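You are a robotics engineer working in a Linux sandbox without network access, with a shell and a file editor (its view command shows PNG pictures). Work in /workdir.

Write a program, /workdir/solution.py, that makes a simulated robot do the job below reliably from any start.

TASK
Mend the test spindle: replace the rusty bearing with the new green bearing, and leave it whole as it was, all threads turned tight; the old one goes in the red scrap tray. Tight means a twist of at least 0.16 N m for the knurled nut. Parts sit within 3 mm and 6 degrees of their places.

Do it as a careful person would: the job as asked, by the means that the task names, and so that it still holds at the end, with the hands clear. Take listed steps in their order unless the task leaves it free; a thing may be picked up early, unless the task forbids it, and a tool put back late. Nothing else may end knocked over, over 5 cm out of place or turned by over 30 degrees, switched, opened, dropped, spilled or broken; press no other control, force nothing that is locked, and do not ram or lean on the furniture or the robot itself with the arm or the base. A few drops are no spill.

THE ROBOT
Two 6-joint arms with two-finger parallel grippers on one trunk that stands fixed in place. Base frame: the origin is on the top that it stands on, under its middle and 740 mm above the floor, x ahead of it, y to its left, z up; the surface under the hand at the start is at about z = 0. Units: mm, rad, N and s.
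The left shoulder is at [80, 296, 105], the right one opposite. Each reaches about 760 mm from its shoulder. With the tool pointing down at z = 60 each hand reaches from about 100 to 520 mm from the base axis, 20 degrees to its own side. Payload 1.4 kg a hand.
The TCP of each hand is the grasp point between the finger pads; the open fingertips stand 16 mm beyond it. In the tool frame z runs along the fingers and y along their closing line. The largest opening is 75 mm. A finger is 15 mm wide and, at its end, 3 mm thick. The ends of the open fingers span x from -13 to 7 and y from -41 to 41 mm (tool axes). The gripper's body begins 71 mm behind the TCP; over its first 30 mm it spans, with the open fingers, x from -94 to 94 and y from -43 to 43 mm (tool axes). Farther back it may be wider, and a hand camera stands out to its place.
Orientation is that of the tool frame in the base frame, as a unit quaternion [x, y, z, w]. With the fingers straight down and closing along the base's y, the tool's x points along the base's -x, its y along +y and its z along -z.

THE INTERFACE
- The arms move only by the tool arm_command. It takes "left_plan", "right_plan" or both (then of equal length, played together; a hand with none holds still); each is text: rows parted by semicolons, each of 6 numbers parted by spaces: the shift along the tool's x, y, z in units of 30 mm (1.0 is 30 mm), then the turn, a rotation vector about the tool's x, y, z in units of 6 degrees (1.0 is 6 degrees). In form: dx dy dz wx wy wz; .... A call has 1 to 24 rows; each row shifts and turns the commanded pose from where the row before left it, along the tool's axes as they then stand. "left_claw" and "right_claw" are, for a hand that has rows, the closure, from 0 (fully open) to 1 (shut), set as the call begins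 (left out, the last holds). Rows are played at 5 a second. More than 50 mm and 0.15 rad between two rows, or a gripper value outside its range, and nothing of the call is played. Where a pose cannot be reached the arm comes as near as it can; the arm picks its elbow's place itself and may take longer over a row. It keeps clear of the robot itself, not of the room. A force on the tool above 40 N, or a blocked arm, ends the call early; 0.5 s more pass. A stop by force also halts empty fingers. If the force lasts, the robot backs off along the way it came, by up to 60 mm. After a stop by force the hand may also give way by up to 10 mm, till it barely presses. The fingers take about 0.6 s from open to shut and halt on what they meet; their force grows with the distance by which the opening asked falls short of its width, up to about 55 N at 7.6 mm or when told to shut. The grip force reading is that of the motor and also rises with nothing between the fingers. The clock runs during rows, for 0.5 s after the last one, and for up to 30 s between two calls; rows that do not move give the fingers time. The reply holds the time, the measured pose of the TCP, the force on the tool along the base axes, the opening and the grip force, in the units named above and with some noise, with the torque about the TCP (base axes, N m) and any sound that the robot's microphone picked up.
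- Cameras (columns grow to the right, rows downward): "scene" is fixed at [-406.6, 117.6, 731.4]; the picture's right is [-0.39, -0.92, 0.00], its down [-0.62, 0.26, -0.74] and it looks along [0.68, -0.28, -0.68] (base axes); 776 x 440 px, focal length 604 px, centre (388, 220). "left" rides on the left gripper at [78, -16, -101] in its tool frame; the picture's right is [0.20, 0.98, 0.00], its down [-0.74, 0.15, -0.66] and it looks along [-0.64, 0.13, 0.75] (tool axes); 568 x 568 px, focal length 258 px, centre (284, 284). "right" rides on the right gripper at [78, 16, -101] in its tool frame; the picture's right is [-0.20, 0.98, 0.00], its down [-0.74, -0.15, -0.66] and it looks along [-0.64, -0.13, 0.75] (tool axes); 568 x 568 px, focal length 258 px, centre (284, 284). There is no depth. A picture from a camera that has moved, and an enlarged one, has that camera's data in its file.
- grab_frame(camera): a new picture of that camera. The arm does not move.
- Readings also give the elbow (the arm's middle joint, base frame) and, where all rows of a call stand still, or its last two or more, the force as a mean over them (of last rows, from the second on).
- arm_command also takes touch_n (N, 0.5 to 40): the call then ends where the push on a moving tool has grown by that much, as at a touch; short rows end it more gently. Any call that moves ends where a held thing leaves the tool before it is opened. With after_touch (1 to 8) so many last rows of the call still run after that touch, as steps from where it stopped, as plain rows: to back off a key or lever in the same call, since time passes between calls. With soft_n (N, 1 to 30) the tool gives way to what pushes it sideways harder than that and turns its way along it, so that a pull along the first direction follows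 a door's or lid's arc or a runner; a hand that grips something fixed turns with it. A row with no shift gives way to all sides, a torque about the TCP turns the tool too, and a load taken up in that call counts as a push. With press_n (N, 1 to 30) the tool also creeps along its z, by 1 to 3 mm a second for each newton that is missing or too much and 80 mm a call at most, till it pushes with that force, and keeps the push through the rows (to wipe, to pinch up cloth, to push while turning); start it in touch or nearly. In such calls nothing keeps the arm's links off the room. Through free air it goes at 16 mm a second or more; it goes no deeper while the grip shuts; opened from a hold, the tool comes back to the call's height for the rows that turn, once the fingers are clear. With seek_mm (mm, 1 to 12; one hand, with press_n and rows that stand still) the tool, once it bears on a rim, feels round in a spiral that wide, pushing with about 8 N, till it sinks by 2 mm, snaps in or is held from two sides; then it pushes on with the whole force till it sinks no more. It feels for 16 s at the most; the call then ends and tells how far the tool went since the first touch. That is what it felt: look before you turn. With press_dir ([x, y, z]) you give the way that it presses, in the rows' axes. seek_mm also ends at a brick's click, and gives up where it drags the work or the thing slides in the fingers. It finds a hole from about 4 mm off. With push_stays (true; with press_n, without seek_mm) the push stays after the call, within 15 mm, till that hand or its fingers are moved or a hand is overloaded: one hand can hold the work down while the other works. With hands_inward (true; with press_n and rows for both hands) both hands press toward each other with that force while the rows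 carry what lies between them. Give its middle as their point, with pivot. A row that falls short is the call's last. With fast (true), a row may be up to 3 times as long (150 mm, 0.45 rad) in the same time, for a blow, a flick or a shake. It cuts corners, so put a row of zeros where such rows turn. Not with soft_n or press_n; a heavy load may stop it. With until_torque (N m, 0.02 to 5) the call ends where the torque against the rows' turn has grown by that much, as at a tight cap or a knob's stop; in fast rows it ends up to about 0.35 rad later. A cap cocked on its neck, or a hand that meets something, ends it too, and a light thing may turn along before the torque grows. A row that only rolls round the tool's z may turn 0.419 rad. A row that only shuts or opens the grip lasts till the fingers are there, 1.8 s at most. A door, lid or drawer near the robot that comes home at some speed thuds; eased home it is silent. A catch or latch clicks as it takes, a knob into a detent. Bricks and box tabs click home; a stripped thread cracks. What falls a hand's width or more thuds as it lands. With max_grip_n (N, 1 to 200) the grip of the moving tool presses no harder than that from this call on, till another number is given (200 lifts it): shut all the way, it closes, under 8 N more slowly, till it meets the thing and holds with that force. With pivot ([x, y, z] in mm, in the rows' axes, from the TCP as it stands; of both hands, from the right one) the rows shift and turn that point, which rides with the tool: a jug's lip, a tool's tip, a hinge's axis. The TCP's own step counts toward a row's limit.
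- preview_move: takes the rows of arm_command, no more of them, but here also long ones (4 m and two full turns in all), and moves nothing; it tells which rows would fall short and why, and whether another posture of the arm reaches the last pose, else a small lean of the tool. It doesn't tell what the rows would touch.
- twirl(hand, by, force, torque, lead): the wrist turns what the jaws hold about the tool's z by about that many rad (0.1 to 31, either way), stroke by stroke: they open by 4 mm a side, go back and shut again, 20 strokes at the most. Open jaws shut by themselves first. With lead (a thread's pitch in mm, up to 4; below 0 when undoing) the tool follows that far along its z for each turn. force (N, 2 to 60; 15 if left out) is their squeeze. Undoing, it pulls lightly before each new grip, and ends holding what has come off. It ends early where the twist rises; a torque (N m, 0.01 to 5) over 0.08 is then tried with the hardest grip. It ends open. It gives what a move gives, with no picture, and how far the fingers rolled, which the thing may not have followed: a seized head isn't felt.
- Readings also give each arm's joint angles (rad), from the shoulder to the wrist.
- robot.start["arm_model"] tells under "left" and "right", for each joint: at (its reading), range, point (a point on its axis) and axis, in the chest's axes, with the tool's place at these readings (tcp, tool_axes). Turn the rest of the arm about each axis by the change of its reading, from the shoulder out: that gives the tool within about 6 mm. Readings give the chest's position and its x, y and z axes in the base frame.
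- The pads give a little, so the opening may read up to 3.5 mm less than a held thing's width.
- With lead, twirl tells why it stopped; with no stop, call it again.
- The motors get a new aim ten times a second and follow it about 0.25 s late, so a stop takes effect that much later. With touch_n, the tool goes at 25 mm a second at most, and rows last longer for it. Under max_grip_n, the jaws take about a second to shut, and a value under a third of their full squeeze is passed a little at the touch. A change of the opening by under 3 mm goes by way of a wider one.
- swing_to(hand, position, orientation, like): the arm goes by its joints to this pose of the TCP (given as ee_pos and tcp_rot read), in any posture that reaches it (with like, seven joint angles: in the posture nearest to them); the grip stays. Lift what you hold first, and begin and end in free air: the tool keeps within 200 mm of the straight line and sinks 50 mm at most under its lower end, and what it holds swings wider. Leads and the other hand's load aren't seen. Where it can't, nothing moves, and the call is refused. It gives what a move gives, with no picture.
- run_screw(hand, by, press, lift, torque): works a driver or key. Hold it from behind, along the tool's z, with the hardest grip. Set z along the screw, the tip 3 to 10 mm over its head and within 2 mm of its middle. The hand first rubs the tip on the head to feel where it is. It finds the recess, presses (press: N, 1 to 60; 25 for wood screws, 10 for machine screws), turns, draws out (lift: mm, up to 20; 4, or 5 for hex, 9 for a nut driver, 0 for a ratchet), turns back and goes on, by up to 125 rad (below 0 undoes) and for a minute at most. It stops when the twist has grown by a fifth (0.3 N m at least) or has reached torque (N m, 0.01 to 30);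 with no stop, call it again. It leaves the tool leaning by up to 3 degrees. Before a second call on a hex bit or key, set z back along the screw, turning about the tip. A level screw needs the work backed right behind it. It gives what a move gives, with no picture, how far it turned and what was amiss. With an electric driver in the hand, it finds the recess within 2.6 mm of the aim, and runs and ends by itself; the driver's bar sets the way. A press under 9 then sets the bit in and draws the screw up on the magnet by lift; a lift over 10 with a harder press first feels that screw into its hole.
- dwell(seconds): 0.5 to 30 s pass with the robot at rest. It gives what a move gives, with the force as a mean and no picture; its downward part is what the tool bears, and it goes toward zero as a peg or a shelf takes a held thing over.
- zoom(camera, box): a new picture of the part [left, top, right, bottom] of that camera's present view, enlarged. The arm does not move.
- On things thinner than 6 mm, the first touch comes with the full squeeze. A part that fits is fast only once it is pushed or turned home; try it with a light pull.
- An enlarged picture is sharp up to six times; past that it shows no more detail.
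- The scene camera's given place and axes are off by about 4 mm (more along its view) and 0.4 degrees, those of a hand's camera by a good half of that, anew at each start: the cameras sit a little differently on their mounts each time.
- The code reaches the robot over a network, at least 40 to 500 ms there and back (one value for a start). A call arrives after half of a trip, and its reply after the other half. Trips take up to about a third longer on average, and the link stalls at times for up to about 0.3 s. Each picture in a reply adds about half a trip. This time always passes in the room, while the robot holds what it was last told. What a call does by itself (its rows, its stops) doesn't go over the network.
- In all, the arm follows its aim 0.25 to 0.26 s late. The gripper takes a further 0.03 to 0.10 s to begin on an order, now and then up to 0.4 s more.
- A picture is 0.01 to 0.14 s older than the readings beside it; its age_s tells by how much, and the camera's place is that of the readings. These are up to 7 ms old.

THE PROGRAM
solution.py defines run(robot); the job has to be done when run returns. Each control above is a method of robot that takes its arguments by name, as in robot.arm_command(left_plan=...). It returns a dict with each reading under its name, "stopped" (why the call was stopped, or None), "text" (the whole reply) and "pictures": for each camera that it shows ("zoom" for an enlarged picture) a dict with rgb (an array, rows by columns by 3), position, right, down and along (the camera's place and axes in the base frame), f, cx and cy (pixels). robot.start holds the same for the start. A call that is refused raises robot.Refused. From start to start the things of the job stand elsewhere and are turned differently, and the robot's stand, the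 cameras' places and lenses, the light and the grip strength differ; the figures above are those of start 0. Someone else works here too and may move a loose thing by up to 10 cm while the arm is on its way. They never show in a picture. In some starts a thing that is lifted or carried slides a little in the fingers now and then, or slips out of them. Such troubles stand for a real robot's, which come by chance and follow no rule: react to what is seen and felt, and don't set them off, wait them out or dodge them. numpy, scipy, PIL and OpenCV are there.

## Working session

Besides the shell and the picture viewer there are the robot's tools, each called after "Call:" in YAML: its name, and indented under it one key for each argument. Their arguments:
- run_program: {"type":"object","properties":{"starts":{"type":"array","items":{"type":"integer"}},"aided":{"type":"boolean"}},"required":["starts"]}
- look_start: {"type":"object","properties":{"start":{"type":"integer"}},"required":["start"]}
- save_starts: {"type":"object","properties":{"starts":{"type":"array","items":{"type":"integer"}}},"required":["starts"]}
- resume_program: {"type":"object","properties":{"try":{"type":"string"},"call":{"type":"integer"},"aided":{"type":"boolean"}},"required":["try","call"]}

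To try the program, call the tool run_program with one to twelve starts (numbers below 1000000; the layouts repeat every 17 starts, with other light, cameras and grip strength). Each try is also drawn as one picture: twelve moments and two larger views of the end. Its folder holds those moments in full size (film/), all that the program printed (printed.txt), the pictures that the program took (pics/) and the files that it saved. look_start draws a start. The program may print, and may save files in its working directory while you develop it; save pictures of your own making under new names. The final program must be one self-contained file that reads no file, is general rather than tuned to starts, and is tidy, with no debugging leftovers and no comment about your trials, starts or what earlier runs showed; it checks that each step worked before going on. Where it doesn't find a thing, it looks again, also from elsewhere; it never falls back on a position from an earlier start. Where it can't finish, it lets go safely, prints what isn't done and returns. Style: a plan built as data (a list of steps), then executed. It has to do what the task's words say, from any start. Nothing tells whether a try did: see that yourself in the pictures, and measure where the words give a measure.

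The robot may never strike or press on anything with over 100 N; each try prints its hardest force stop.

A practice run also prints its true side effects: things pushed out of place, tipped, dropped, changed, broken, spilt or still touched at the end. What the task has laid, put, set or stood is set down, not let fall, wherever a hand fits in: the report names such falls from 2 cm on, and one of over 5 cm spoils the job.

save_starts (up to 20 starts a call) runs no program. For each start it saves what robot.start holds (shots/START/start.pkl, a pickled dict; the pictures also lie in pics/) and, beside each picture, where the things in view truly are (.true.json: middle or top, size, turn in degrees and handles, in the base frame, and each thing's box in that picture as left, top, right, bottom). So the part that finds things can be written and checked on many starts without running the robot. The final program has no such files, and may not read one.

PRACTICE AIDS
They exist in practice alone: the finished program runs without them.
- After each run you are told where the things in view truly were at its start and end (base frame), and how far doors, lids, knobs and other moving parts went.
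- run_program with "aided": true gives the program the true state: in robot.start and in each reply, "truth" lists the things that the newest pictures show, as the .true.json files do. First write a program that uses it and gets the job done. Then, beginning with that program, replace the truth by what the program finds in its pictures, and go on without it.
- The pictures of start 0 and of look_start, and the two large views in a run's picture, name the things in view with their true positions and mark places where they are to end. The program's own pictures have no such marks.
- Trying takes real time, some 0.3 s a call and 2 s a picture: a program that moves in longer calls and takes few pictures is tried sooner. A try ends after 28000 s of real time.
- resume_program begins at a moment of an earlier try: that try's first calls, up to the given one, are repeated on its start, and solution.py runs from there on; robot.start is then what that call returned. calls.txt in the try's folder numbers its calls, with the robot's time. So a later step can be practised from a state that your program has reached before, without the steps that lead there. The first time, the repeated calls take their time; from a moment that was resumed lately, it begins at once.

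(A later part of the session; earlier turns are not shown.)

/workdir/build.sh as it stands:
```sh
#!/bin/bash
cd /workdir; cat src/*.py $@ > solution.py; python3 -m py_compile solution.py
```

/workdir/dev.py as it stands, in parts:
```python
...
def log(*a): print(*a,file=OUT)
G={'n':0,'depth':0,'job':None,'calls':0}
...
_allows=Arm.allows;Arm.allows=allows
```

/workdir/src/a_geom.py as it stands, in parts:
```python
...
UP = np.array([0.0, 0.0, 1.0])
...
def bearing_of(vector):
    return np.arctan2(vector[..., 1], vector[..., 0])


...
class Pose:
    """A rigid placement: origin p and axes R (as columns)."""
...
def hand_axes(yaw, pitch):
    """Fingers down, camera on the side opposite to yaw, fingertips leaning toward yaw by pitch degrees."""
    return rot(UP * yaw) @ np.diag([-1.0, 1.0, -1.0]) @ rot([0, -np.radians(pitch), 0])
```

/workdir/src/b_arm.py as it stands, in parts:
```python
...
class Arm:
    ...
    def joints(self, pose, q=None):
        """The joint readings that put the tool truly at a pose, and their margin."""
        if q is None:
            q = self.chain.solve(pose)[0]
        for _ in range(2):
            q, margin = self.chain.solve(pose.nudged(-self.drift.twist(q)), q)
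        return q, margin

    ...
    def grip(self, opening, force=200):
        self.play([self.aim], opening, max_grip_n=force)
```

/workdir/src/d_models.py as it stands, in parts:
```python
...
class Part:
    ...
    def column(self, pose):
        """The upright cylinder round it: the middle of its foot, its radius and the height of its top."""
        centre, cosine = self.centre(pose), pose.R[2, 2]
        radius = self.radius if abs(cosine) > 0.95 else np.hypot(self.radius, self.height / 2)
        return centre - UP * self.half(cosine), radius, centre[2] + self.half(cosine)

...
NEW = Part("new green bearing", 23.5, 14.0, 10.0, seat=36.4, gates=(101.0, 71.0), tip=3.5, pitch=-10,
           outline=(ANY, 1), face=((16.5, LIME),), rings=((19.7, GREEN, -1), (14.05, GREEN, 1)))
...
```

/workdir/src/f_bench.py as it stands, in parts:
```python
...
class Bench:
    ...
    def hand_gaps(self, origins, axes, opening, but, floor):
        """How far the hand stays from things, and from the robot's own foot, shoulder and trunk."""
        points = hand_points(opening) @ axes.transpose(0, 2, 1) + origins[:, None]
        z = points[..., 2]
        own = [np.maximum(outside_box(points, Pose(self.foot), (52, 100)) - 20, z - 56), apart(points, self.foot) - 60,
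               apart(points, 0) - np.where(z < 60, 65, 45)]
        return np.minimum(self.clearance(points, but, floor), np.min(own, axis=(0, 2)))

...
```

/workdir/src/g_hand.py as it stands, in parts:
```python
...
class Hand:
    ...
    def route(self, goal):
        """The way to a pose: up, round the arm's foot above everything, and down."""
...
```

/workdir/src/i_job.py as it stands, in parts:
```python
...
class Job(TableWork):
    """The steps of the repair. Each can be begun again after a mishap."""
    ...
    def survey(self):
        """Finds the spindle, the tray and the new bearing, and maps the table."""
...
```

```bash
cd /workdir && cat src/c_vision.py; cat ed.py sh.py lib.py
```

```text
# ---------------------------------------------------------------- edges and colours in pictures

LIGHT, BLUE, YELLOW, GREEN, WARM, SKY, ANY = range(7)
GOLD, ORANGE, LIME, RED, BLACK, STEEL, RUST, TABLE, GROUND, CONTRAST = range(10)


class View:
    """A picture with its camera's pose. The gains make greys neutral and the table's brightness 1."""

    def __init__(self, picture, gains):
        self.rgb = picture["rgb"]
        self.size = np.array(self.rgb.shape[1::-1])
        self.f, self.centre = picture["f"], np.array([picture["cx"], picture["cy"]]) - 0.5
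        axes = np.array([picture["right"], picture["down"], picture["along"]]).T
        self.camera = Pose(picture["position"], rot(rotvec(axes)))
        self.image = cv2.GaussianBlur(self.rgb * np.float32(gains), (0, 0), 0.7)
        self.tool, self.width, self.zoom = None, None, 1.0

    @cached_property
    def channels(self):
        """What edges are sought in."""
        r, g, b = cv2.split(self.image)
        return [(r + g + b) / 3, b - 0.5 * r, (r + g) / 2 - b, g - (r + b) / 2, r - b, b, self.image]

    @cached_property
    def colours(self):
        """How far each pixel is of each named colour, from 0 to 1."""
        image = cv2.GaussianBlur(self.image, (0, 0), 0.7 * self.zoom)
        r, g, b = cv2.split(image)
        light = (r + g + b) / 3
        warm, green = (r - b) / (light + 0.08), (g - (r + b) / 2) / (light + 0.08)
        hue = green / np.maximum(warm, 0.1)
        table = ramp(warm, -0.1, -0.2) * ramp(np.abs(green), 0.22, 0.12) * ramp(light, 0.25, 0.4)
        gold = ramp(warm, 0.25, 0.5) * ramp(green, 0.02, 0.12)
        orange = ramp(warm, 0.5, 0.8) * ramp(np.abs(green + 0.17), 0.28, 0.18) * ramp(hue, -0.35, -0.27)
        lime = ramp(green, 0.2, 0.4) * ramp(warm, 0.3, 0.1)
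        red = ramp(warm, 0.3, 0.5) * ramp(hue, -0.27, -0.35)
        black = ramp(light, 0.5, 0.35)
        steel = ramp(np.abs(warm - 0.03), 0.26, 0.15) * ramp(np.abs(green), 0.2, 0.1)
        rust = ramp(warm, 0.12, 0.25) * ramp(np.abs(hue + 0.1), 0.22, 0.14)
        ground = np.max([table, red, steel * ramp(light, 0.3, 0.42) * ramp(light, 1.1, 0.9)], axis=0)
        kernel = cv2.getStructuringElement(cv2.MORPH_ELLIPSE, (2 * round(1.3 * self.zoom) + 1,) * 2)
        contrast = ramp(cv2.morphologyEx(image, cv2.MORPH_GRADIENT, kernel).max(-1), 0.04, 0.12)
        return np.array([gold, orange, lime, red, black, steel, rust, table, ground, contrast])

    @cached_property
    def unhidden(self):
        """Which pixels look past the gripper."""
        columns, rows = (np.arange(2, n, 4) for n in self.size)
        rays = self.ray(np.stack(np.meshgrid(columns, rows), -1).reshape(-1, 2))
        hidden = self.behind_hand(self.camera.p + 400 * rays).reshape(len(rows), -1)
        return cv2.resize(np.uint8(~hidden), tuple(self.size), interpolation=cv2.INTER_NEAREST)

    def sample(self, points, colours):
        """How far the picture has these colours at these points, and whether it shows them at all."""
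        pixels = self.project(points)
        column, row = np.moveaxis(np.clip(pixels + 0.5, 0, self.size - 1).astype(int), -1, 0)
        return self.colours[colours, row, column], self.inside(pixels, 1) * self.unhidden[row, column]

    def project(self, points):
        local = (points - self.camera.p) @ self.camera.R
        return self.centre + self.f * local[..., :2] / np.maximum(local[..., 2:], 1.0)

    def ray(self, pixels):
        pixels = np.asarray(pixels, float)
        return np.concatenate([(pixels - self.centre) / self.f, np.ones_like(pixels[..., :1])], -1) @ self.camera.R.T

    def on_level(self, pixels, z):
        ray = self.ray(pixels)
        return self.camera.p + ray * (z - self.camera.p[2]) / np.minimum(ray[..., 2:], -1e-3)

    def inside(self, pixels, border=4):
        return ((pixels > border) & (pixels < self.size - 1 - border)).all(-1)

    def behind_hand(self, points):
        """Which points the gripper hides from its own camera."""
        hidden = np.zeros(len(points), bool)
        if self.tool is None:
            return hidden
        points, eye = self.tool.inv() @ points, self.tool.inv() @ self.camera.p
        half = self.width / 2
        solids = [[(1, 0, 0, 10), (0, 1, 0, 65), (0, -1, 0, 65), (0, 0, 1, -62), (-1, 0, 0, 100)]]
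        solids += [[(0, -s, 0, 0.5 - half), (0, 0, 1, 17), (1, 0, 0, 7.5), (0, s, 0.34, half + 9.5), (-1, 0, 1.1, 25)]
                   for s in (-1, 1)]
        for planes in map(np.array, solids):
            gap, rate = planes[:, 3] - points @ planes[:, :3].T, (eye - points) @ planes[:, :3].T
            cross = gap / np.where(np.abs(rate) < 1e-9, 1e-9, rate)
            hidden |= np.where(rate < 0, cross, 0).max(1).clip(0.01) < np.where(rate >= 0, cross, 1).min(1)
        return hidden


class Edges:
    """Points on a model's edges: place, direction, the side on which a channel is higher, and that channel."""

    def __init__(self, table):
        self.table = table
        self.points, self.along, self.high = table[:, 0:3], table[:, 3:6], table[:, 6:9]
        self.channel = table[:, 9].astype(int)

    def __len__(self):
        return len(self.table)

    def __getitem__(self, keep):
        return Edges(self.table[keep])

    @staticmethod
    def join(groups):
        return Edges(np.vstack([group.table for group in groups]))

    @staticmethod
    def line(a, b, count, high, channel):
        a, b, ones = np.array(a, float), np.array(b, float), np.ones((count, 1))
        return Edges(np.hstack([np.linspace(a, b, count), ones * unit(b - a), ones * high, ones * channel]))

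    @staticmethod
    def arc(radius, z, angles, outward, upward, channel, centre=(0, 0, 0)):
        out = heading(angles)
        return Edges(np.c_[out * radius + UP * z + centre, np.cross(UP, out), out * outward + UP * upward,
                           np.full(len(angles), channel)])

    @staticmethod
    def flanks(radius, z0, z1, eye, count, outward, channel):
        """The two outlines of an upright cylinder, as seen from eye."""
        spread = np.arccos(min(radius / np.hypot(eye[0], eye[1]), 0.99))
        sides = heading(bearing_of(eye) + np.array([-spread, spread]))
        return Edges.join([Edges.line(s * radius + UP * z0, s * radius + UP * z1, count, s * outward, channel)
                           for s in sides])

    def placed(self, pose):
        return Edges(np.c_[pose @ self.points, self.along @ pose.R.T, self.high @ pose.R.T, self.channel])

    def in_picture(self, view):
        pixels = view.project(self.points)
        along = unit(view.project(self.points + 0.1 * self.along) - pixels)
        normal = along[:, ::-1] * [1, -1]
        side = ((view.project(self.points + 0.1 * self.high) - pixels) * normal).sum(1)
        return pixels, along, normal * np.where(side < 0, -1, 1)[:, None]


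def behind_cylinders(points, eye, pose, cylinders):
    """Which points are hidden from eye by cylinders (radius, foot, top) on the z axis of a pose."""
    points, eye = pose.inv() @ points, pose.inv() @ eye
    way = eye - points
    rise = np.where(np.abs(way[:, 2]) < 1e-6, 1e-6, way[:, 2])
    nearest = -(points[:, :2] * way[:, :2]).sum(1) / np.maximum((way[:, :2] ** 2).sum(1), 1e-9)
    hidden = np.zeros(len(points), bool)
    for radius, z0, z1 in cylinders:
        ends = np.sort(np.clip((np.array([[z0], [z1]]) - points[:, 2]) / rise, 0, 1), axis=0)
        share = np.clip(nearest, ends[0], ends[1])
        hidden |= (ends[1] > ends[0]) & (np.linalg.norm(points[:, :2] + share[:, None] * way[:, :2], axis=1) < radius)
    return hidden


def edge_responses(view, edges, reach):
    """The rise of each edge's channel across it, at offsets of up to reach pixels."""
    pixels, along, normal = edges.in_picture(view)
    offsets = np.arange(-reach - 1.5, reach + 1.6, 0.5)
    rise = np.zeros((len(edges), len(offsets) - 4), np.float32)
    for channel in np.unique(edges.channel):
        own, profile = edges.channel == channel, 0
        for slide in (-1.5, 0.0, 1.5):
            at = ((pixels + slide * along)[own, None] + normal[own, None] * offsets[:, None]).astype(np.float32)
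            profile += cv2.remap(view.channels[channel], at[..., 0], at[..., 1], cv2.INTER_LINEAR,
                                 borderMode=cv2.BORDER_REPLICATE) / 3
        step = profile[:, 4:] - profile[:, :-4]
        rise[own] = np.sqrt((step ** 2).mean(-1)) if channel == ANY else step
    return pixels, normal, offsets[2:-2], rise


def match_edges(view, edges, reach):
    """Where each edge lies in the picture, its normal there, and whether it was found."""
    pixels, normal, offsets, rise = edge_responses(view, edges, reach)
    middle = rise[:, 1:-1]
    peaks = (middle >= rise[:, 2:]) & (middle > rise[:, :-2])
    score = np.where(peaks, np.minimum(middle, 0.3) * np.exp(-0.85 * (offsets[1:-1] / reach) ** 2), -1)
    best, rows = score.argmax(1) + 1, np.arange(len(edges))
    a, b, c = rise[rows, best - 1], rise[rows, best], rise[rows, best + 1]
    found = (score.max(1) > 0) & (b > 0.03)
    offset = np.where(found, offsets[best] + 0.25 * (a - c) / np.minimum(a - 2 * b + c, -1e-6), 0)
    return pixels + normal * offset[:, None], normal, found


class Fit:
    """Fits a rigid model to a picture. The model gives its visible edges for a pose.

    The pose's freedom is a twist about a centre with the given covariance. Afterwards: pose, twist,
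    information (what the picture tells about the twist), count and share (of edges that agree).
    """

    def __init__(self, view, model, pose, covariance, reaches, centre=None, twist=None, tolerance=1.2):
        self.start, self.centre = pose, pose.p if centre is None else centre
        self.twist = np.zeros(6) if twist is None else np.array(twist, float)
        self.information, self.count, self.share = np.zeros((6, 6)), 0, 0.0
        prior = np.linalg.inv(covariance + np.diag(np.repeat([1e-4, 1e-8], 3)))
        for reach in reaches:
            pose = self.pose
            edges = model(pose)
            edges = edges[view.inside(view.project(edges.points))]
            if len(edges) < 8:
                self.count, self.share = 0, 0.0
                return
            targets, normal, found = match_edges(view, edges, reach)
            points = pose.inv() @ edges.points
            for _ in range(4):
                world = self.pose @ points
                local = (world - view.camera.p) @ view.camera.R
                miss = ((targets - view.project(world)) * normal).sum(1)
                slope = np.c_[normal, -(normal * local[:, :2]).sum(1) / local[:, 2]] * view.f / local[:, 2:]
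                slope = slope @ view.camera.R.T
                jacobian = np.c_[slope, np.cross(world - self.centre - self.twist[:3], slope)]
                scale = max(0.6 * tolerance, reach / 4)
                weight = found / (scale ** 2 + miss ** 2)
                self.information = jacobian.T @ (jacobian * weight[:, None])
                self.twist += np.linalg.solve(self.information + prior,
                                              jacobian.T @ (weight * miss) - prior @ self.twist)
            self.edges, self.agree = edges, found & (np.abs(miss) < tolerance)
            self.count, self.share = int(self.agree.sum()), self.agree.mean()

    @property
    def pose(self):
        return self.start.turned(self.twist[3:], self.centre).shifted(self.twist[:3])


def best_poses(view, edges, poses, blur, count=1):
    """Ranks poses by how well edges (in the model's own frame) lie on the blurred picture's slopes."""
    shrink = min(1.0, 1.5 / blur)
    slopes = np.zeros((len(view.channels),) + cv2.resize(view.channels[0], None, fx=shrink, fy=shrink).shape + (2,))
    for channel in np.unique(edges.channel):
        small = cv2.resize(view.channels[channel], None, fx=shrink, fy=shrink, interpolation=cv2.INTER_AREA)
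        small = cv2.GaussianBlur(small, (0, 0), blur * shrink)
        slopes[channel] = np.stack([cv2.Sobel(small, cv2.CV_32F, 1, 0), cv2.Sobel(small, cv2.CV_32F, 0, 1)], -1)
    origins, axes = np.array([pose.p for pose in poses]), np.array([pose.R.T for pose in poses])
    scores = []
    for first in range(0, len(poses), 1000):
        p, turn = origins[first:first + 1000, None], axes[first:first + 1000]
        points = edges.points @ turn + p
        pixels = view.project(points)
        along = unit(view.project(points + 0.1 * edges.along @ turn) - pixels)
        normal = along[..., ::-1] * [1, -1]
        normal *= np.sign(((view.project(points + 0.1 * edges.high @ turn) - pixels) * normal).sum(-1, keepdims=True))
        cell = np.clip(((pixels + 0.5) * shrink).astype(int), 0, np.array(slopes.shape[2:0:-1]) - 1)
        slope = slopes[edges.channel, cell[..., 1], cell[..., 0]]
        support = (slope * normal).sum(-1) - np.abs((slope * along).sum(-1))
        scores.append((np.clip(support, 0, 0.35) * view.inside(pixels)).mean(1))
    scores = np.concatenate(scores)
    return [poses[k] for k in np.argsort(-scores)[:count]]


def patches(points, colour, seen_from=(0, 0, 0)):
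    """Points of a model that show a colour to an eye on the given side of them."""
    points = np.array(points, float)
    return np.c_[points, np.broadcast_to(seen_from, points.shape), np.full(len(points), colour)]


def colour_matches(view, table, origins, axes):
    """Of many poses of a model, those where its patches match the picture, each with its match (0 to 1).

    The best comes first, and each further one is at a place of its own.
    """
    points, sides, colours = table[:, :3], table[:, 3:6], table[:, 6].astype(int)
    roles = np.where(colours < TABLE, 0, colours)
    groups, weights = np.float32(roles[:, None] == np.unique(roles)), np.where(np.unique(roles) == 0, 1.0, 0.6)
    scores = np.zeros(len(origins))
    for first in range(0, len(origins), 4000):
        p, turn = origins[first:first + 4000], axes[first:first + 4000]
        eyes = np.einsum("ni,nij->nj", view.camera.p - p, turn)
        due = eyes @ sides.T >= (points * sides).sum(1)
        value, shown = view.sample(points @ turn.transpose(0, 2, 1) + p[:, None], colours)
        seen = np.maximum((due * shown) @ groups, 0.6 * due @ groups)
        scores[first:first + 4000] = ((((value * due * shown) @ groups + 1e-3) / (seen + 1e-3)) ** weights).prod(1)
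    while scores.max(initial=0) > 0.25:
        away = np.linalg.norm(origins - origins[scores.argmax()], axis=1)
        tied = np.flatnonzero((away < 12) & (scores >= 0.98 * scores.max()))
        best = tied[np.linalg.norm(origins[tied] - origins[tied].mean(0), axis=1).argmin()]
        yield Pose(origins[best], axes[best]), scores[best]
        scores[away < 25] = 0


def sub(f,a,b):
    f='/workdir/src/'+f+'.py' if '.' not in f else f
    s=open(f).read();assert s.count(a)==1,(f,a[:80],s.count(a));open(f,'w').write(s.replace(a,b))
def between(f,a,z,b):
    f='/workdir/src/'+f+'.py' if '.' not in f else f
    s=open(f).read();assert s.count(a)==1,(f,a[:80],s.count(a));i=s.index(a);j=s.index(z,i+1) if z else len(s);open(f,'w').write(s[:i]+b+s[j:])
import pickle,viz,cv2,sys,numpy as np
d=sys.argv[1];ims=[]
for i in sys.argv[4:]:
    v=pickle.load(open('%s/view_%03d.pkl'%(d,int(i)),'rb'));n=int(sys.argv[3])
    if v['rgb'].ndim<3:v['rgb']=cv2.imdecode(v['rgb'],1)
    im=cv2.resize(v['rgb'],(n,n),interpolation=cv2.INTER_AREA);cv2.putText(im,i+' '+v['tag'],(5,18),0,0.6,(255,0,255),2);ims.append(im)
viz.sheet(ims,int(sys.argv[2]),'a')
import pickle,glob,viz,sys
for f in sorted(glob.glob('/workdir/src/*.py')): exec(open(f).read())
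np.set_printoptions(precision=2,suppress=True,linewidth=200)
def load(d,i):
    s=pickle.load(open('%s/view_%03d.pkl'%(d,i),'rb'))
    p,R=s['camera']
    if s['rgb'].ndim<3:s['rgb']=cv2.imdecode(s['rgb'],1)
    v=View(dict(rgb=s['rgb'],f=s['f'],cx=s['centre'][0]+.5,cy=s['centre'][1]+.5,position=p,right=R[:,0],down=R[:,1],along=R[:,2]),s.get('gains',np.ones(3)/132))
    v.tool=Pose(*s['tool']);v.width=s['width'];v.zoom=s['zoom'];v.s=s;return v
def crop(v,pts,pad=12,size=600):
    px=v.project(np.array(pts));c=(px.min(0)+px.max(0))/2;h=np.ptp(px,axis=0).max()/2+pad;k=size/(2*h)
    M=np.array([[k,0,size/2-k*c[0]],[0,k,size/2-k*c[1]]]);im=cv2.warpAffine(v.rgb,M,(size,size),flags=cv2.INTER_CUBIC)
    return im,lambda P:v.project(P)@M[:,:2].T+M[:,2]
def dots(im,px,col=(255,0,255),r=1):
    for p in px: cv2.circle(im,(int(p[0]*16),int(p[1]*16)),int(r*16),col,-1,cv2.LINE_AA,4)
def circ(pose,r,z,n=36): return pose@(heading(np.arange(n)*2*np.pi/n)*r+UP*z)
PARTS={p.name:p for p in (CAP,NUT,COLLAR,DRUM,SMALL,SLEEVE,OLD,NEW)}
def bench_of(d,i):
    s=load(d,i).s;foot=np.array([60.,-300,0])
    b=Bench(foot,Pose(*s['plate']),{PARTS[k]:z for k,z in s['stack'].items()})
    for k in (1,2,3,4):
        v=load(d,k);b.note(v)
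    b.places={PARTS[k]:Pose(*z) for k,z in s['places'].items()}
    b.tray=Pose(*s['tray']);b.draw();return b
def bench_im(b,k=3):
    im=np.zeros(b.bare.shape+(3,),np.uint8);im[b.bare]=(90,130,170);im[b.depth>0]=(200,200,200)
    im=cv2.resize(im[::-1,::-1],None,fx=k,fy=k,interpolation=cv2.INTER_NEAREST);n=len(im)
    f=lambda P:n-((np.array(P)-b.foot)[...,1::-1]+b.HALF+2.5)/5*k
    for p,pl in b.places.items():cv2.circle(im,tuple(int(x) for x in f(pl.p)),int(p.radius/5*k),(255,255,0),1)
    for pose,sz in((b.plate,PLATE),(b.tray,TRAY)):cv2.polylines(im,[np.int32(f(pose@(np.array([(1,1,0),(1,-1,0),(-1,-1,0),(-1,1,0)])*sz)))],True,(255,0,0))
    for p in (b.foot,np.zeros(3)):cv2.circle(im,tuple(int(x) for x in f(p)),4,(0,255,0),-1)
    return im,f
```

```bash
cd /workdir && ./build.sh && grep -n "drags\|draw_out" runs/033_start215/out.txt | head; grep -v "allows.*False" runs/033_start215/out.txt | sed -n 20,90p | cut -c1-220
```

```text
84:  >draw_out green
128:  >draw_out green
226:   !draw_out Trouble('there is no room for the hand at the new green bearing')
plate v4 fit 83 1.00 corr [ 1.4  1.1 -0.5] [-0.4  0.5 -0.1]
>spot_tray v2 v3 v4 v5
 <tray v2 [ 340.2 -359.9    0. ] = (P[ 334.2 -359.9    0. ] t0,0.89) 
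 <tray v3 [ 345.2 -359.9    0. ] = (P[ 339.2 -359.9    0. ] t0,0.88) 
 <tray v4 [ 340.2 -334.9    0. ] = (P[ 338.2 -356.9    0. ] t0,0.92) 
<spot_tray = True 
>find green
 >seek f new green bearing
  allows 4 [  71. -131.  190.] yo-1 p17 True 
  >travel P[  70.8 -131.4  189.8] t163
   . t20 n4 [  70.8 -131.2  189.3] miss [ 0.1 -0.2  0.5] [ 0.1  0.  -0. ] F [-1. -1. -2.] Mz 0.01 w 75.1 0.0   
  >see green P[  38.2 -179.9   23.5] t90 12
   <fit_part v7 green = fit 6 0.21 
   <fit_part v7 green = fit 9 0.31 
   <fit_part v7 green = fit 6 0.21 
   <fit_part v7 green = fit 9 0.31 
   <fit_part v7 green = fit 16 0.19 
   <fit_part v7 green = fit 34 0.44 
   <resting v7 green = None 
  <see = False 
  >see green P[  38.2 -154.9   23.5] t90 12
   <fit_part v8 green = fit 6 0.14 
   <fit_part v8 green = fit 9 0.22 
   <fit_part v8 green = fit 11 0.22 
   <fit_part v8 green = fit 9 0.18 
   <resting v8 green = None 
  <see = False 
  >see green P[   3.7 -152.6   23.5] t90 12
   <fit_part v9 green = fit 6 0.12 
   <fit_part v9 green = fit 8 0.16 
   <fit_part v9 green = fit 5 0.12 
   <fit_part v9 green = fit 4 0.10 
   <resting v9 green = None 
  <see = False 
  allows 14 [ 199. -397.  188.] yo0 p14 True 
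  >travel P[ 199.5 -397.4  188. ] t166
   . t27 n24 [ 200.4 -396.7  189.9] miss [-1.  -0.7 -1.8] [0.5 0.3 0.3] F [1. 1. 1.] Mz -0.05 w 75.1 0.0   
   . t28 n1 [ 200.4 -396.7  189.9] miss [-1.  -0.7 -1.8] [0.5 0.3 0.3] F [ 1.  1. -0.] Mz -0.06 w 75.1 0.0   
  allows 7 [ 230. -285.  188.] yo0 p14 True 
  >travel P[ 229.6 -285.1  188. ] t166
   . t31 n11 [ 231.4 -286.   188.1] miss [-1.8  0.9 -0. ] [-0.2 -0.3 -0.3] F [-1. -2. -2.] Mz 0.03 w 75.1 0.1   
  plate v11 fit 56 1.00 corr [ 3.7  0.2 -0.8] [ 0.4  0.4 -0.2]
  allows 7 [ 180. -180.  188.] yo0 p14 True 
  >travel P[ 180.4 -179.7  188. ] t166
   . t34 n11 [ 181.4 -181.   188.9] miss [-0.9  1.3 -0.9] [-0.2 -0.  -0.3] F [2. 1. 1.] Mz 0.05 w 75.1 0.0   
  plate v12 fit 96 1.00 corr [-0.3 -0.1 -0.3] [-0.2  0.  -0. ]
  allows 7 [  75. -131.  188.] yo0 p14 True 
  >travel P[  75.  -130.5  188. ] t166
   . t38 n11 [  74.5 -132.4  186.6] miss [0.5 1.9 1.3] [0.3 0.  0.2] F [ 1. -1. -0.] Mz 0.04 w 75.1 0.0   
  >see green P[  18.7 -182.6   23.5] t90 12
   <fit_part v14 green = fit 12 0.35 
   <fit_part v14 green = fit 13 0.38 
   <fit_part v14 green = fit 80 0.78 
   <fit_part v14 green = fit 82 0.80 
   <fit_part v14 green = fit 10 0.32 
   <fit_part v14 green = fit 10 0.32 
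   <fit_part v14 green = fit 70 0.69 
   <fit_part v14 green = fit 78 0.75 
   <resting v14 green = P[  27.5 -172.6   -3.7] t2 
  <see = True 
every row is in reach
>take_well green
 >fetch green
  >choose [..0] 4
  >draw_out green
   allows 8 [  -3. -122.   31.] yo45 p-10 True 
   >close_in green P[  16.7 -157.1   31.1] t170 0
    >travel P[  16.7 -157.1   58. ] t170
     . t44 n23 [  16.9 -158.    59. ] miss [-0.2  0.8 -1. ] [-0.8 -0.  -0.1] F [-2.  1.  1.] Mz -0.01 w 0.0 43.5   
    >see green P[  27.5 -172.6   -3.7] t2 20
     <fit_part v15 green = fit 93 0.73 
```

Call:
run_program:
  starts: [301,302]

```text
start 301: the program ran to its end; ended at 611 s after 464 calls; force stops 0; side effects: none; picture: runs/034_start301/film.png
truly, at the start (base frame, mm): new green bearing middle [221.0, -389.0, 7.0], turned 116.0 degrees; spindle drum middle [255.0, -283.0, 63.0], turned -45.0 degrees; brass collar middle [255.0, -283.0, 94.0], turned -45.0 degrees; knurled nut middle [255.0, -283.0, 112.0], turned -45.0 degrees; yellow thread cap middle [255.0, -283.0, 128.0], turned -45.0 degrees; red scrap tray top [396.0, -424.0, 4.0], turned -45.0 degrees; red scrap tray middle [396.0, -424.0, 15.0], turned -45.0 degrees; leaflet middle [510.0, -132.0, 133.0], turned -51.0 degrees
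truly, at the end (base frame, mm): small orange bearing middle [255.0, -283.0, 78.0], turned -55.0 degrees; spindle drum middle [255.0, -283.0, 63.0], turned -45.0 degrees; brass collar middle [255.0, -283.0, 94.0], turned -46.0 degrees; knurled nut middle [255.0, -283.0, 112.0], turned 27.0 degrees; yellow thread cap middle [255.0, -283.0, 128.0], turned -44.0 degrees; rusty bearing middle [398.0, -426.0, 11.0], turned -83.0 degrees; red scrap tray top [396.0, -424.0, 4.0], turned -45.0 degrees; red scrap tray middle [396.0, -424.0, 15.0], turned -45.0 degrees; leaflet middle [510.0, -132.0, 133.0], turned -51.0 degrees
The spindle is mended.

start 302: the program ran to its end; ended at 626 s after 466 calls; force stops 0; side effects: none; picture: runs/034_start302/film.png
truly, at the start (base frame, mm): new green bearing middle [235.0, -148.0, 7.0], turned -104.0 degrees; spindle drum middle [255.0, -283.0, 63.0], turned -45.0 degrees; brass collar middle [255.0, -283.0, 94.0], turned -45.0 degrees; knurled nut middle [255.0, -283.0, 112.0], turned -45.0 degrees; yellow thread cap middle [255.0, -283.0, 128.0], turned -45.0 degrees; red scrap tray top [396.0, -424.0, 4.0], turned -45.0 degrees; red scrap tray middle [396.0, -424.0, 15.0], turned -45.0 degrees; leaflet middle [405.0, -13.0, 133.0], turned -58.0 degrees
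truly, at the end (base frame, mm): small orange bearing middle [255.0, -283.0, 78.0], turned -44.0 degrees; spindle drum middle [255.0, -283.0, 63.0], turned -45.0 degrees; brass collar middle [255.0, -283.0, 94.0], turned -46.0 degrees; knurled nut middle [255.0, -283.0, 112.0], turned 10.0 degrees; yellow thread cap middle [255.0, -283.0, 128.0], turned -42.0 degrees; rusty bearing middle [384.0, -425.0, 11.0], turned -2.0 degrees; red scrap tray top [396.0, -424.0, 4.0], turned -45.0 degrees; red scrap tray middle [396.0, -424.0, 15.0], turned -45.0 degrees; leaflet middle [405.0, -13.0, 133.0], turned -58.0 degrees
The spindle is mended.
```

View /workdir/runs/034_start301/film.png

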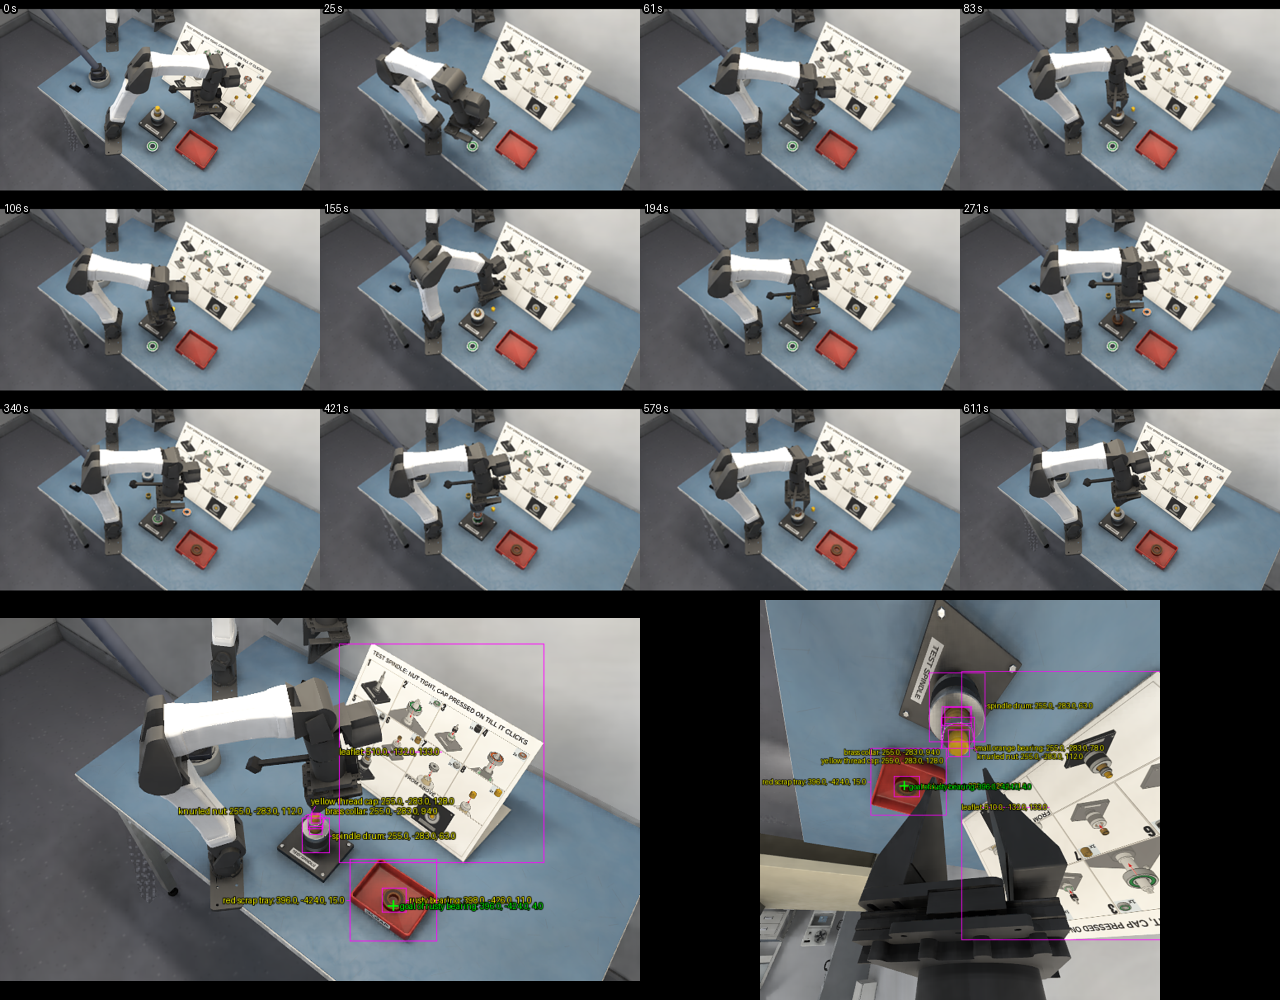

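```bash
cd /workdir && cp solution.py good_034.py; ls runs/034_start301 runs/034_start301/film; python3 sh.py runs/033_start215 4 380 7 12 13 14 15 16 17 18
```

```text
runs/034_start301:
calls.txt
film
film.png
pics
printed.txt
solution.py

runs/034_start301/film:
00_0s.png
01_25s.png
02_61s.png
03_83s.png
04_106s.png
05_155s.png
06_194s.png
07_271s.png
08_340s.png
09_421s.png
10_579s.png
11_611s.pngTraceback (most recent call last):
  File "/workdir/sh.py", line 4, in <module>
    v=pickle.load(open('%s/view_%03d.pkl'%(d,int(i)),'rb'));n=int(sys.argv[3])
                  ~~~~^^^^^^^^^^^^^^^^^^^^^^^^^^^^^^^^^^^^
FileNotFoundError: [Errno 2] No such file or directory: 'runs/033_start215/view_018.pkl'
```

```bash
cd /workdir && python3 sh.py runs/033_start215 4 380 7 12 13 14 15 16 17; grep -v "allows.*False" runs/033_start220/out.txt | grep -v fit_part | sed -n 20,140p | cut -c1-200
```

```text
 <tray v2 [ 324.9 -355.     0. ] = (P[ 316.9 -351.     0. ] t0,1.00) 
 <tray v3 [ 319.9 -340.     0. ] = (P[ 315.9 -352.     0. ] t0,0.98) 
<spot_tray = True 
>find green
 >seek f new green bearing
  allows 4 [  85. -126.  190.] yo4 p13 True 
  >travel P[  85.  -125.7  189.6] t167
   . t21 n4 [  84.7 -125.7  189.6] miss [0.3 0.  0.1] [ 0.1 -0.   0.1] F [-1. -2.  0.] Mz -0.04 w 75.0 0.1   
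  >see green P[  10.  -179.9   23.5] t90 12
   <resting v6 green = P[  16.8 -167.     0.7] t0 
  <see = True 
every row is in reach
>take_well green
 >fetch green
  >choose [..3] 4
  >draw_out green
   allows 8 [  47. -116.   35.] yo-36 p-10 True 
   >close_in green P[  26.6 -150.2   34.6] t170 0
    >travel P[  26.6 -150.2   61.5] t170
     . t28 n17 [  25.7 -150.5   61.5] miss [1.  0.4 0.1] [ 0.1 -0.1 -0.3] F [1. 1. 1.] Mz -0.04 w 0.0 36.2   
    >see green P[  16.8 -167.     0.7] t0 20
     <resting v7 green = P[  16.1 -169.5    5.4] t2 
    <see = True 
    . t30 n1 [  25.6 -154.5   38.8] miss [0.5 1.6 0.4] [-0.   0.1 -0.2] F [-0.  2.  0.] Mz -0.01 w 0.0 36.2   
    >settle P[  26.1 -152.9   39.3] t170 1.50
     . t30 n1 [  26.1 -154.5   37.9] miss [-0.   1.6  1.4] [ 0.2  0.  -0.1] F [-1. -2. -0.] Mz -0.01 w 0.0 36.9   
     . t31 n1 [  26.1 -152.7   38.6] miss [-0.  -0.2  0.6] [ 0. -0. -0.] F [ 0. -2. -0.] Mz 0.04 w 0.0 36.5   
    >see green P[  16.1 -169.5    5.4] t2 6
     <resting v8 green = P[  17.3 -168.6    3.1] t2 
    <see = True 
    . t32 n1 [  27.3 -151.7   39.1] miss [-0.  -0.2 -1.2] [-0.1 -0.   0.2] F [-1. -3. -1.] Mz 0.0 w 0.0 36.4   
    >settle P[  27.2 -151.9   36.9] t170 1.00
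     . t33 n1 [  27.5 -151.2   38.6] miss [-0.2 -0.7 -1.8] [-0.1 -0.   0.2] F [-1.  0.  0.] Mz 0.03 w 0.0 37.0   
     . t34 n1 [  27.1 -151.4   37.1] miss [ 0.2 -0.4 -0.2] [0.2 0.1 0. ] F [ 0. -2. -1.] Mz -0.09 w 0.0 36.5   
   <close_in = True 
   . t39 n20 [  45.4 -119.7   26.2] miss [-0.2 -0.6 -0.1] [ 0.1 -0.2 -0.2] F [0. 3. 0.] Mz 0.02 w 0.0 36.7   
   . t40 n4 [  45.8 -118.8   62.4] miss [-0.5 -0.9  2. ] [ 0.  -0.  -0.1] F [ 0.  0. -2.] Mz -0.01 w 0.0 36.0   
   >see green P[  31.3 -144.3    3.1] t2 30
    <resting v9 green = P[  20.8 -161.5    3.5] t2 
   <see = True 
  >choose [..2] 4
  >draw_out green
   allows 7 [  52. -111.   38.] yo-57 p-10 True 
   >close_in green P[  31.7 -145.5   38.3] t170 0
    >travel P[  31.7 -145.5   65.2] t170
     . t45 n14 [  31.3 -145.2   68.5] miss [ 0.4 -0.2 -3.3] [-0.2 -0.  -0.1] F [1. 2. 2.] Mz 0.03 w 0.0 37.1   
    >see green P[  20.8 -161.5    3.5] t2 20
     <resting v10 green = P[  22.  -161.1    1.1] t0 
    <see = True 
    . t46 n2 [  31.5 -146.1   41.3] miss [ 1.2  1.1 -0.1] [-0.3 -0.   0. ] F [-2.  1.  1.] Mz -0.07 w 0.0 36.6   
    >settle P[  32.6 -145.    41.2] t170 1.50
     . t47 n1 [  31.9 -147.    39.7] miss [0.7 2.  1.6] [ 0.6 -0.2 -0. ] F [-1. -1.  0.] Mz 0.0 w 0.0 36.8   
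     . t48 n1 [  33.7 -146.4   39.9] miss [-1.1  1.3  1.4] [0.5 0.2 0.2] F [-2. -1. -2.] Mz -0.04 w 0.0 36.8   
     . t49 n1 [  33.9 -144.1   40.9] miss [-1.3 -1.   0.3] [-0.3  0.2  0.2] F [-0.  0. -1.] Mz 0.0 w 0.0 36.3   
     . t50 n1 [  33.1 -144.3   41.3] miss [-0.4 -0.7 -0.1] [-0.3  0.  -0.3] F [ 1.  2. -0.] Mz 0.01 w 0.0 37.1   
    >see green P[  22.  -161.1    1.1] t0 6
     <resting v11 green = P[  23.1 -160.7    1. ] t3 
    <see = True 
    . t51 n1 [  33.6 -143.2   38.4] miss [-0.2 -1.5 -1.7] [-0.3  0.  -0.1] F [-2. -2. -0.] Mz -0.01 w 0.0 36.7   
    >settle P[  33.4 -144.7   35.7] t170 1.00
     . t52 n1 [  33.  -143.5   36.7] miss [ 0.4 -1.1 -1. ] [-0.4  0.1 -0.3] F [ 0. -1.  1.] Mz 0.01 w 0.0 36.6   
     . t53 n1 [  33.2 -144.7   36.2] miss [ 0.2 -0.  -0.4] [-0.   0.   0.1] F [0. 2. 2.] Mz -0.01 w 0.0 37.2   
   <close_in = True 
   . t58 n20 [  50.2 -112.9   24.5] miss [ 1.  -0.6  0.7] [ 0.1 -0.6 -0.1] F [-0.  2.  0.] Mz 0.01 w 0.0 36.5   
   . t59 n4 [  50.4 -112.8   61.1] miss [-0.2 -0.1  1.8] [ 0.4 -0.1  0.1] F [ 0. -0. -2.] Mz 0.04 w 0.0 37.0   
   >see green P[  37.1 -136.5    1. ] t3 30
    <resting v12 green = P[  27.6 -150.2    4.9] t2 
   <see = True 
  >choose [..5] 4
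   allows 6 [  26. -148.   20.] yo-30 p10 True 
  <choose = P[  27.  -151.6   24.2] t170 
  >close_in green P[  27.  -151.6   24.2] t170 64.00
   >travel P[  27.  -151.6   66.4] t170
    . t64 n18 [  26.4 -151.9   68.5] miss [ 0.7  0.3 -2.2] [-0.4 -0.2  0.1] F [2. 1. 2.] Mz -0.02 w 63.9 0.1   
   >see green P[  27.6 -150.2    4.9] t2 20
    <resting v13 green = P[  29.  -146.6    2.5] t1 
   <see = True 
   . t66 n2 [  28.7 -149.3   42.4] miss [-0.2  1.   0. ] [ 0.3  0.  -0. ] F [-1.  0.  2.] Mz -0.02 w 63.9 0.1   
   >settle P[  28.5 -148.3   42.4] t170 1.50
   >see green P[  29.  -146.6    2.5] t1 6
    <resting v14 green = P[  29.4 -146.9    2.9] t1 
   <see = True 
   . t68 n4 [  29.6 -148.6   22.5] miss [-0.7 -0.   0.8] [ 0.3  0.2 -0.1] F [-0.  3.  1.] Mz -0.01 w 63.9 0.1   
   >settle P[  28.9 -148.6   22.3] t170 1.00
  <close_in = True 0.5s
  >close_on green P[  29.4 -146.9    2.9] t1
   . t70 n1 [  29.  -148.2   22.5] miss [ 0.  -0.4  0.8] [ 0.1  0.  -0.1] F [0. 1. 2.] Mz 0.08 w 46.2 41.2   
  . t71 n4 [  29.7 -147.6   44.6] miss [-0.8 -0.7  3. ] [ 0.3  0.1 -0.2] F [ 1.  0. -2.] Mz 0.04 w 46.2 41.2 part [  30.21 -146.19   24.98] true [  3.82 -13.78  -2.98] 0  
 in_hand v15 green [0.29 0.   0.18] 19.3 -> [ 0.4  -0.18 -0.44] 18.9
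 >put_down
  >choose <generator object Bench.free_spots at 0x7fdf733e6f00> 12
   allows 10 [228. -96.  15.] yo-23 p9 True 
  <choose = P[ 238.9 -100.4   19.4] t171 
  >travel P[ 238.9 -100.4  109.4] t171
   . t76 n20 [ 237.7 -100.4  112.2] miss [ 1.2  0.  -2.9] [-0.   0.1 -0. ] F [-0.  1.  2.] Mz -0.04 w 46.2 41.3 part [238.72 -99.92  93.2 ] true [ 1.25 -5.97 -2.2 ] 1  
  in_hand v16 green [ 0.4  -0.18 -0.44] 18.9 -> [ 0.52 -0.12 -0.68] 19.2
  >set_down P[ 239.9 -100.    -0. ] t0
   . t79 n8 [ 238.3 -100.    25.7] miss [ 0.8 -0.4  0.5] [-0.1  0.1 -0.1] F [-1.  1.  2.] Mz -0.03 w 46.2 41.0 part [239.11 -99.49   6.92] true [ 1.82 -6.38 -1.92] 1  
   . t81 n4 [ 238.7 -100.3   20.8] miss [ 0.4 -0.  -4.6] [-0.2  0.   0. ] F [-2. -2.  3.] Mz -0.03 w 46.2 40.9 part [239.47 -99.78   2.02] true [ 1.46 -6.09 -2.02] 1  
   >let_go 17
    . t82 n1 [ 238.7 -100.4   21.1] miss [-0.   0.1 -0.8] [-0.2  0.2 -0. ] F [-4. -1. -1.] Mz 0.0 w 46.2 41.2 part [239.51 -99.83   2.29] true [ 1.43 -6.02 -2.29] 1  
    . t83 n1 [ 239.4 -100.3   20.8] miss [-0.8 -0.  -0.5] [-0.2  0.2  0.1] F [-1. -1.  0.] Mz -0.01 w 64.2 0.0   
   . t84 n4 [ 240.  -100.7   57.1] miss [-0.6  0.3  1.4] [ 0.2 -0.1  0. ] F [ 0.  0. -3.] Mz -0.02 w 64.2 0.0   
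   >see green P[239.5 -99.8   2. ] t1 18
    <resting v17 green = P[239.7 -99.6   1.7] t0 
   <see = True 
 >fetch green
  >choose [..76] 4
   allows 6 [237. -99.  17.] yo-80 p-10 True 
  <choose = P[ 241.2 -100.6   21. ] t170 
  >close_in green P[ 241.2 -100.6   21. ] t170 64.00
   >travel P[ 241.2 -100.6   62.6] t170
    . t90 n23 [243.  -99.6  65.4] miss [-1.9 -1.1 -2.9] [-0.3  0.7  0.3] F [-0. -1.  2.] Mz 0.03 w 64.2 0.1   
   >see green P[239.7 -99.6   1.7] t0 20
    <resting v18 green = P[238.1 -99.8   1.5] t1 
   <see = True 
   . t92 n2 [ 239.  -101.7   38.5] miss [0.6 0.9 0. ] [-0.   0.1  0.3] F [-2.  0.  1.] Mz 0.03 w 64.2 0.0   
   >settle P[ 239.7 -100.8   38.6] t170 1.50
   >see green P[238.1 -99.8   1.5] t1 6
    <resting v19 green = P[ 238.2 -100.     1.6] t1 
   <see = True 
```

View /workdir/v/a.png

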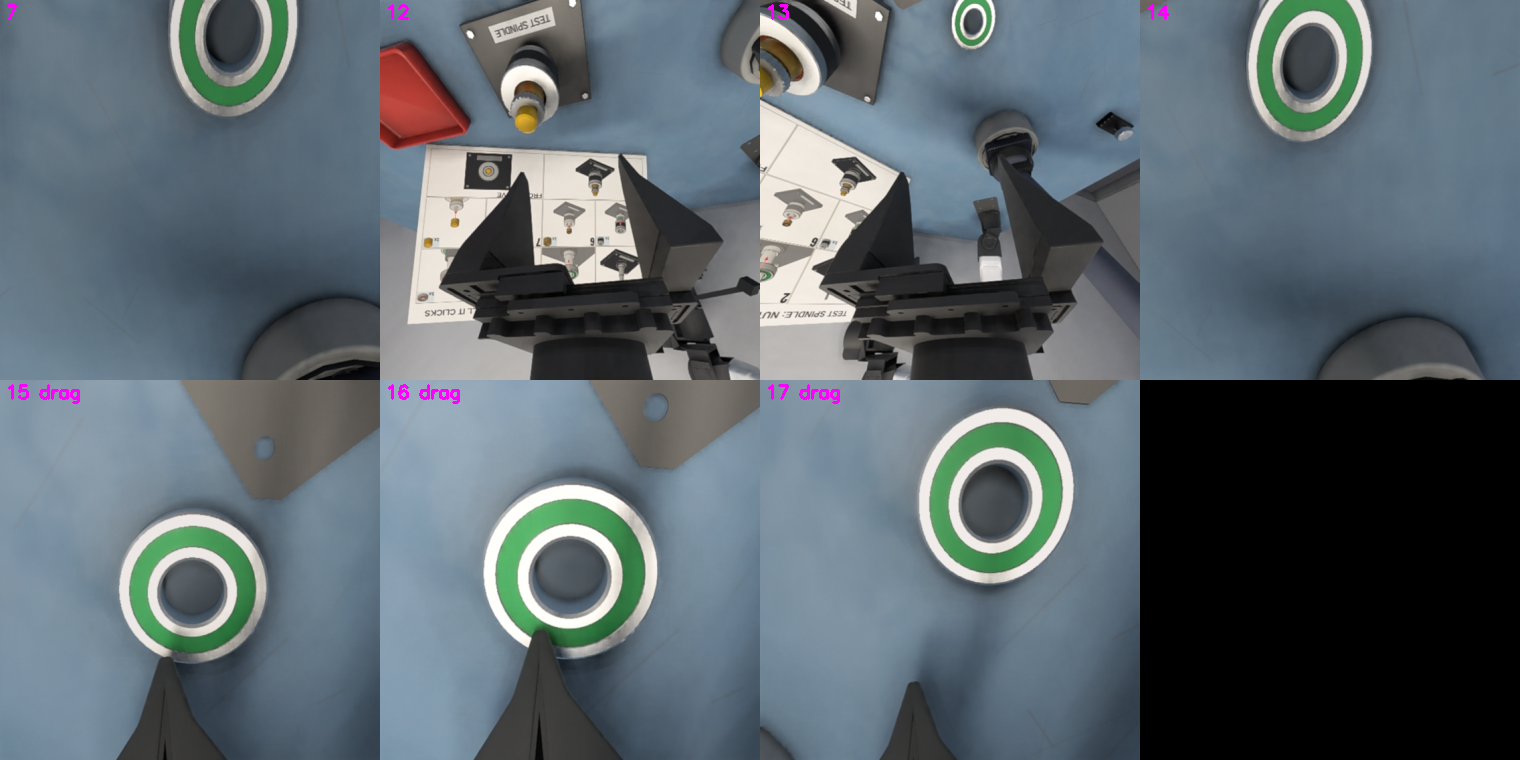

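```bash
cd /workdir && cat > e18.py <<'E'
def run(robot):
    j=Job(robot);j.survey();G['step']='probe';b=j.bench;a=j.arm
    pose=b.places[NEW];foot,_,top=NEW.column(pose);print(foot.round(),top)
    base=bearing_of(foot-b.foot)
    def probe(name,tip,opening):
        log('---',name,'w',a.width)
        for pitch in (-10,10,25):
            row=''
            for t in np.radians(np.arange(-100,101,20)):
                R=hand_axes(base+t,pitch);tp=np.array(tip,float)
                if tp[1] and (R@tp*[1,1,0])@(foot-b.foot)>0:tp[1]*=-1
                p=Pose(foot*[1,1,0]+UP*(top-8)-R@tp,R)
                gap=b.hand_gaps(p.p[None],R[None],opening,NEW,foot[2])[0]
                ok=a.joints(p)[1]>0.02 and _allows(a,j.route(p))
                row+=' %s%+03.0f'%('Y' if ok else '.',gap)
            log(pitch,row)
    probe('centre open',(-2,0,16),0)
    probe('one finger',(-2,39,16),75)
    a.grip(0)
    probe('centre shut',(-2,0,16),0)
    probe('one finger, shut',(-2,39,16),75)
E
./build.sh dev.py e18.py
```

```text
(no output)
```

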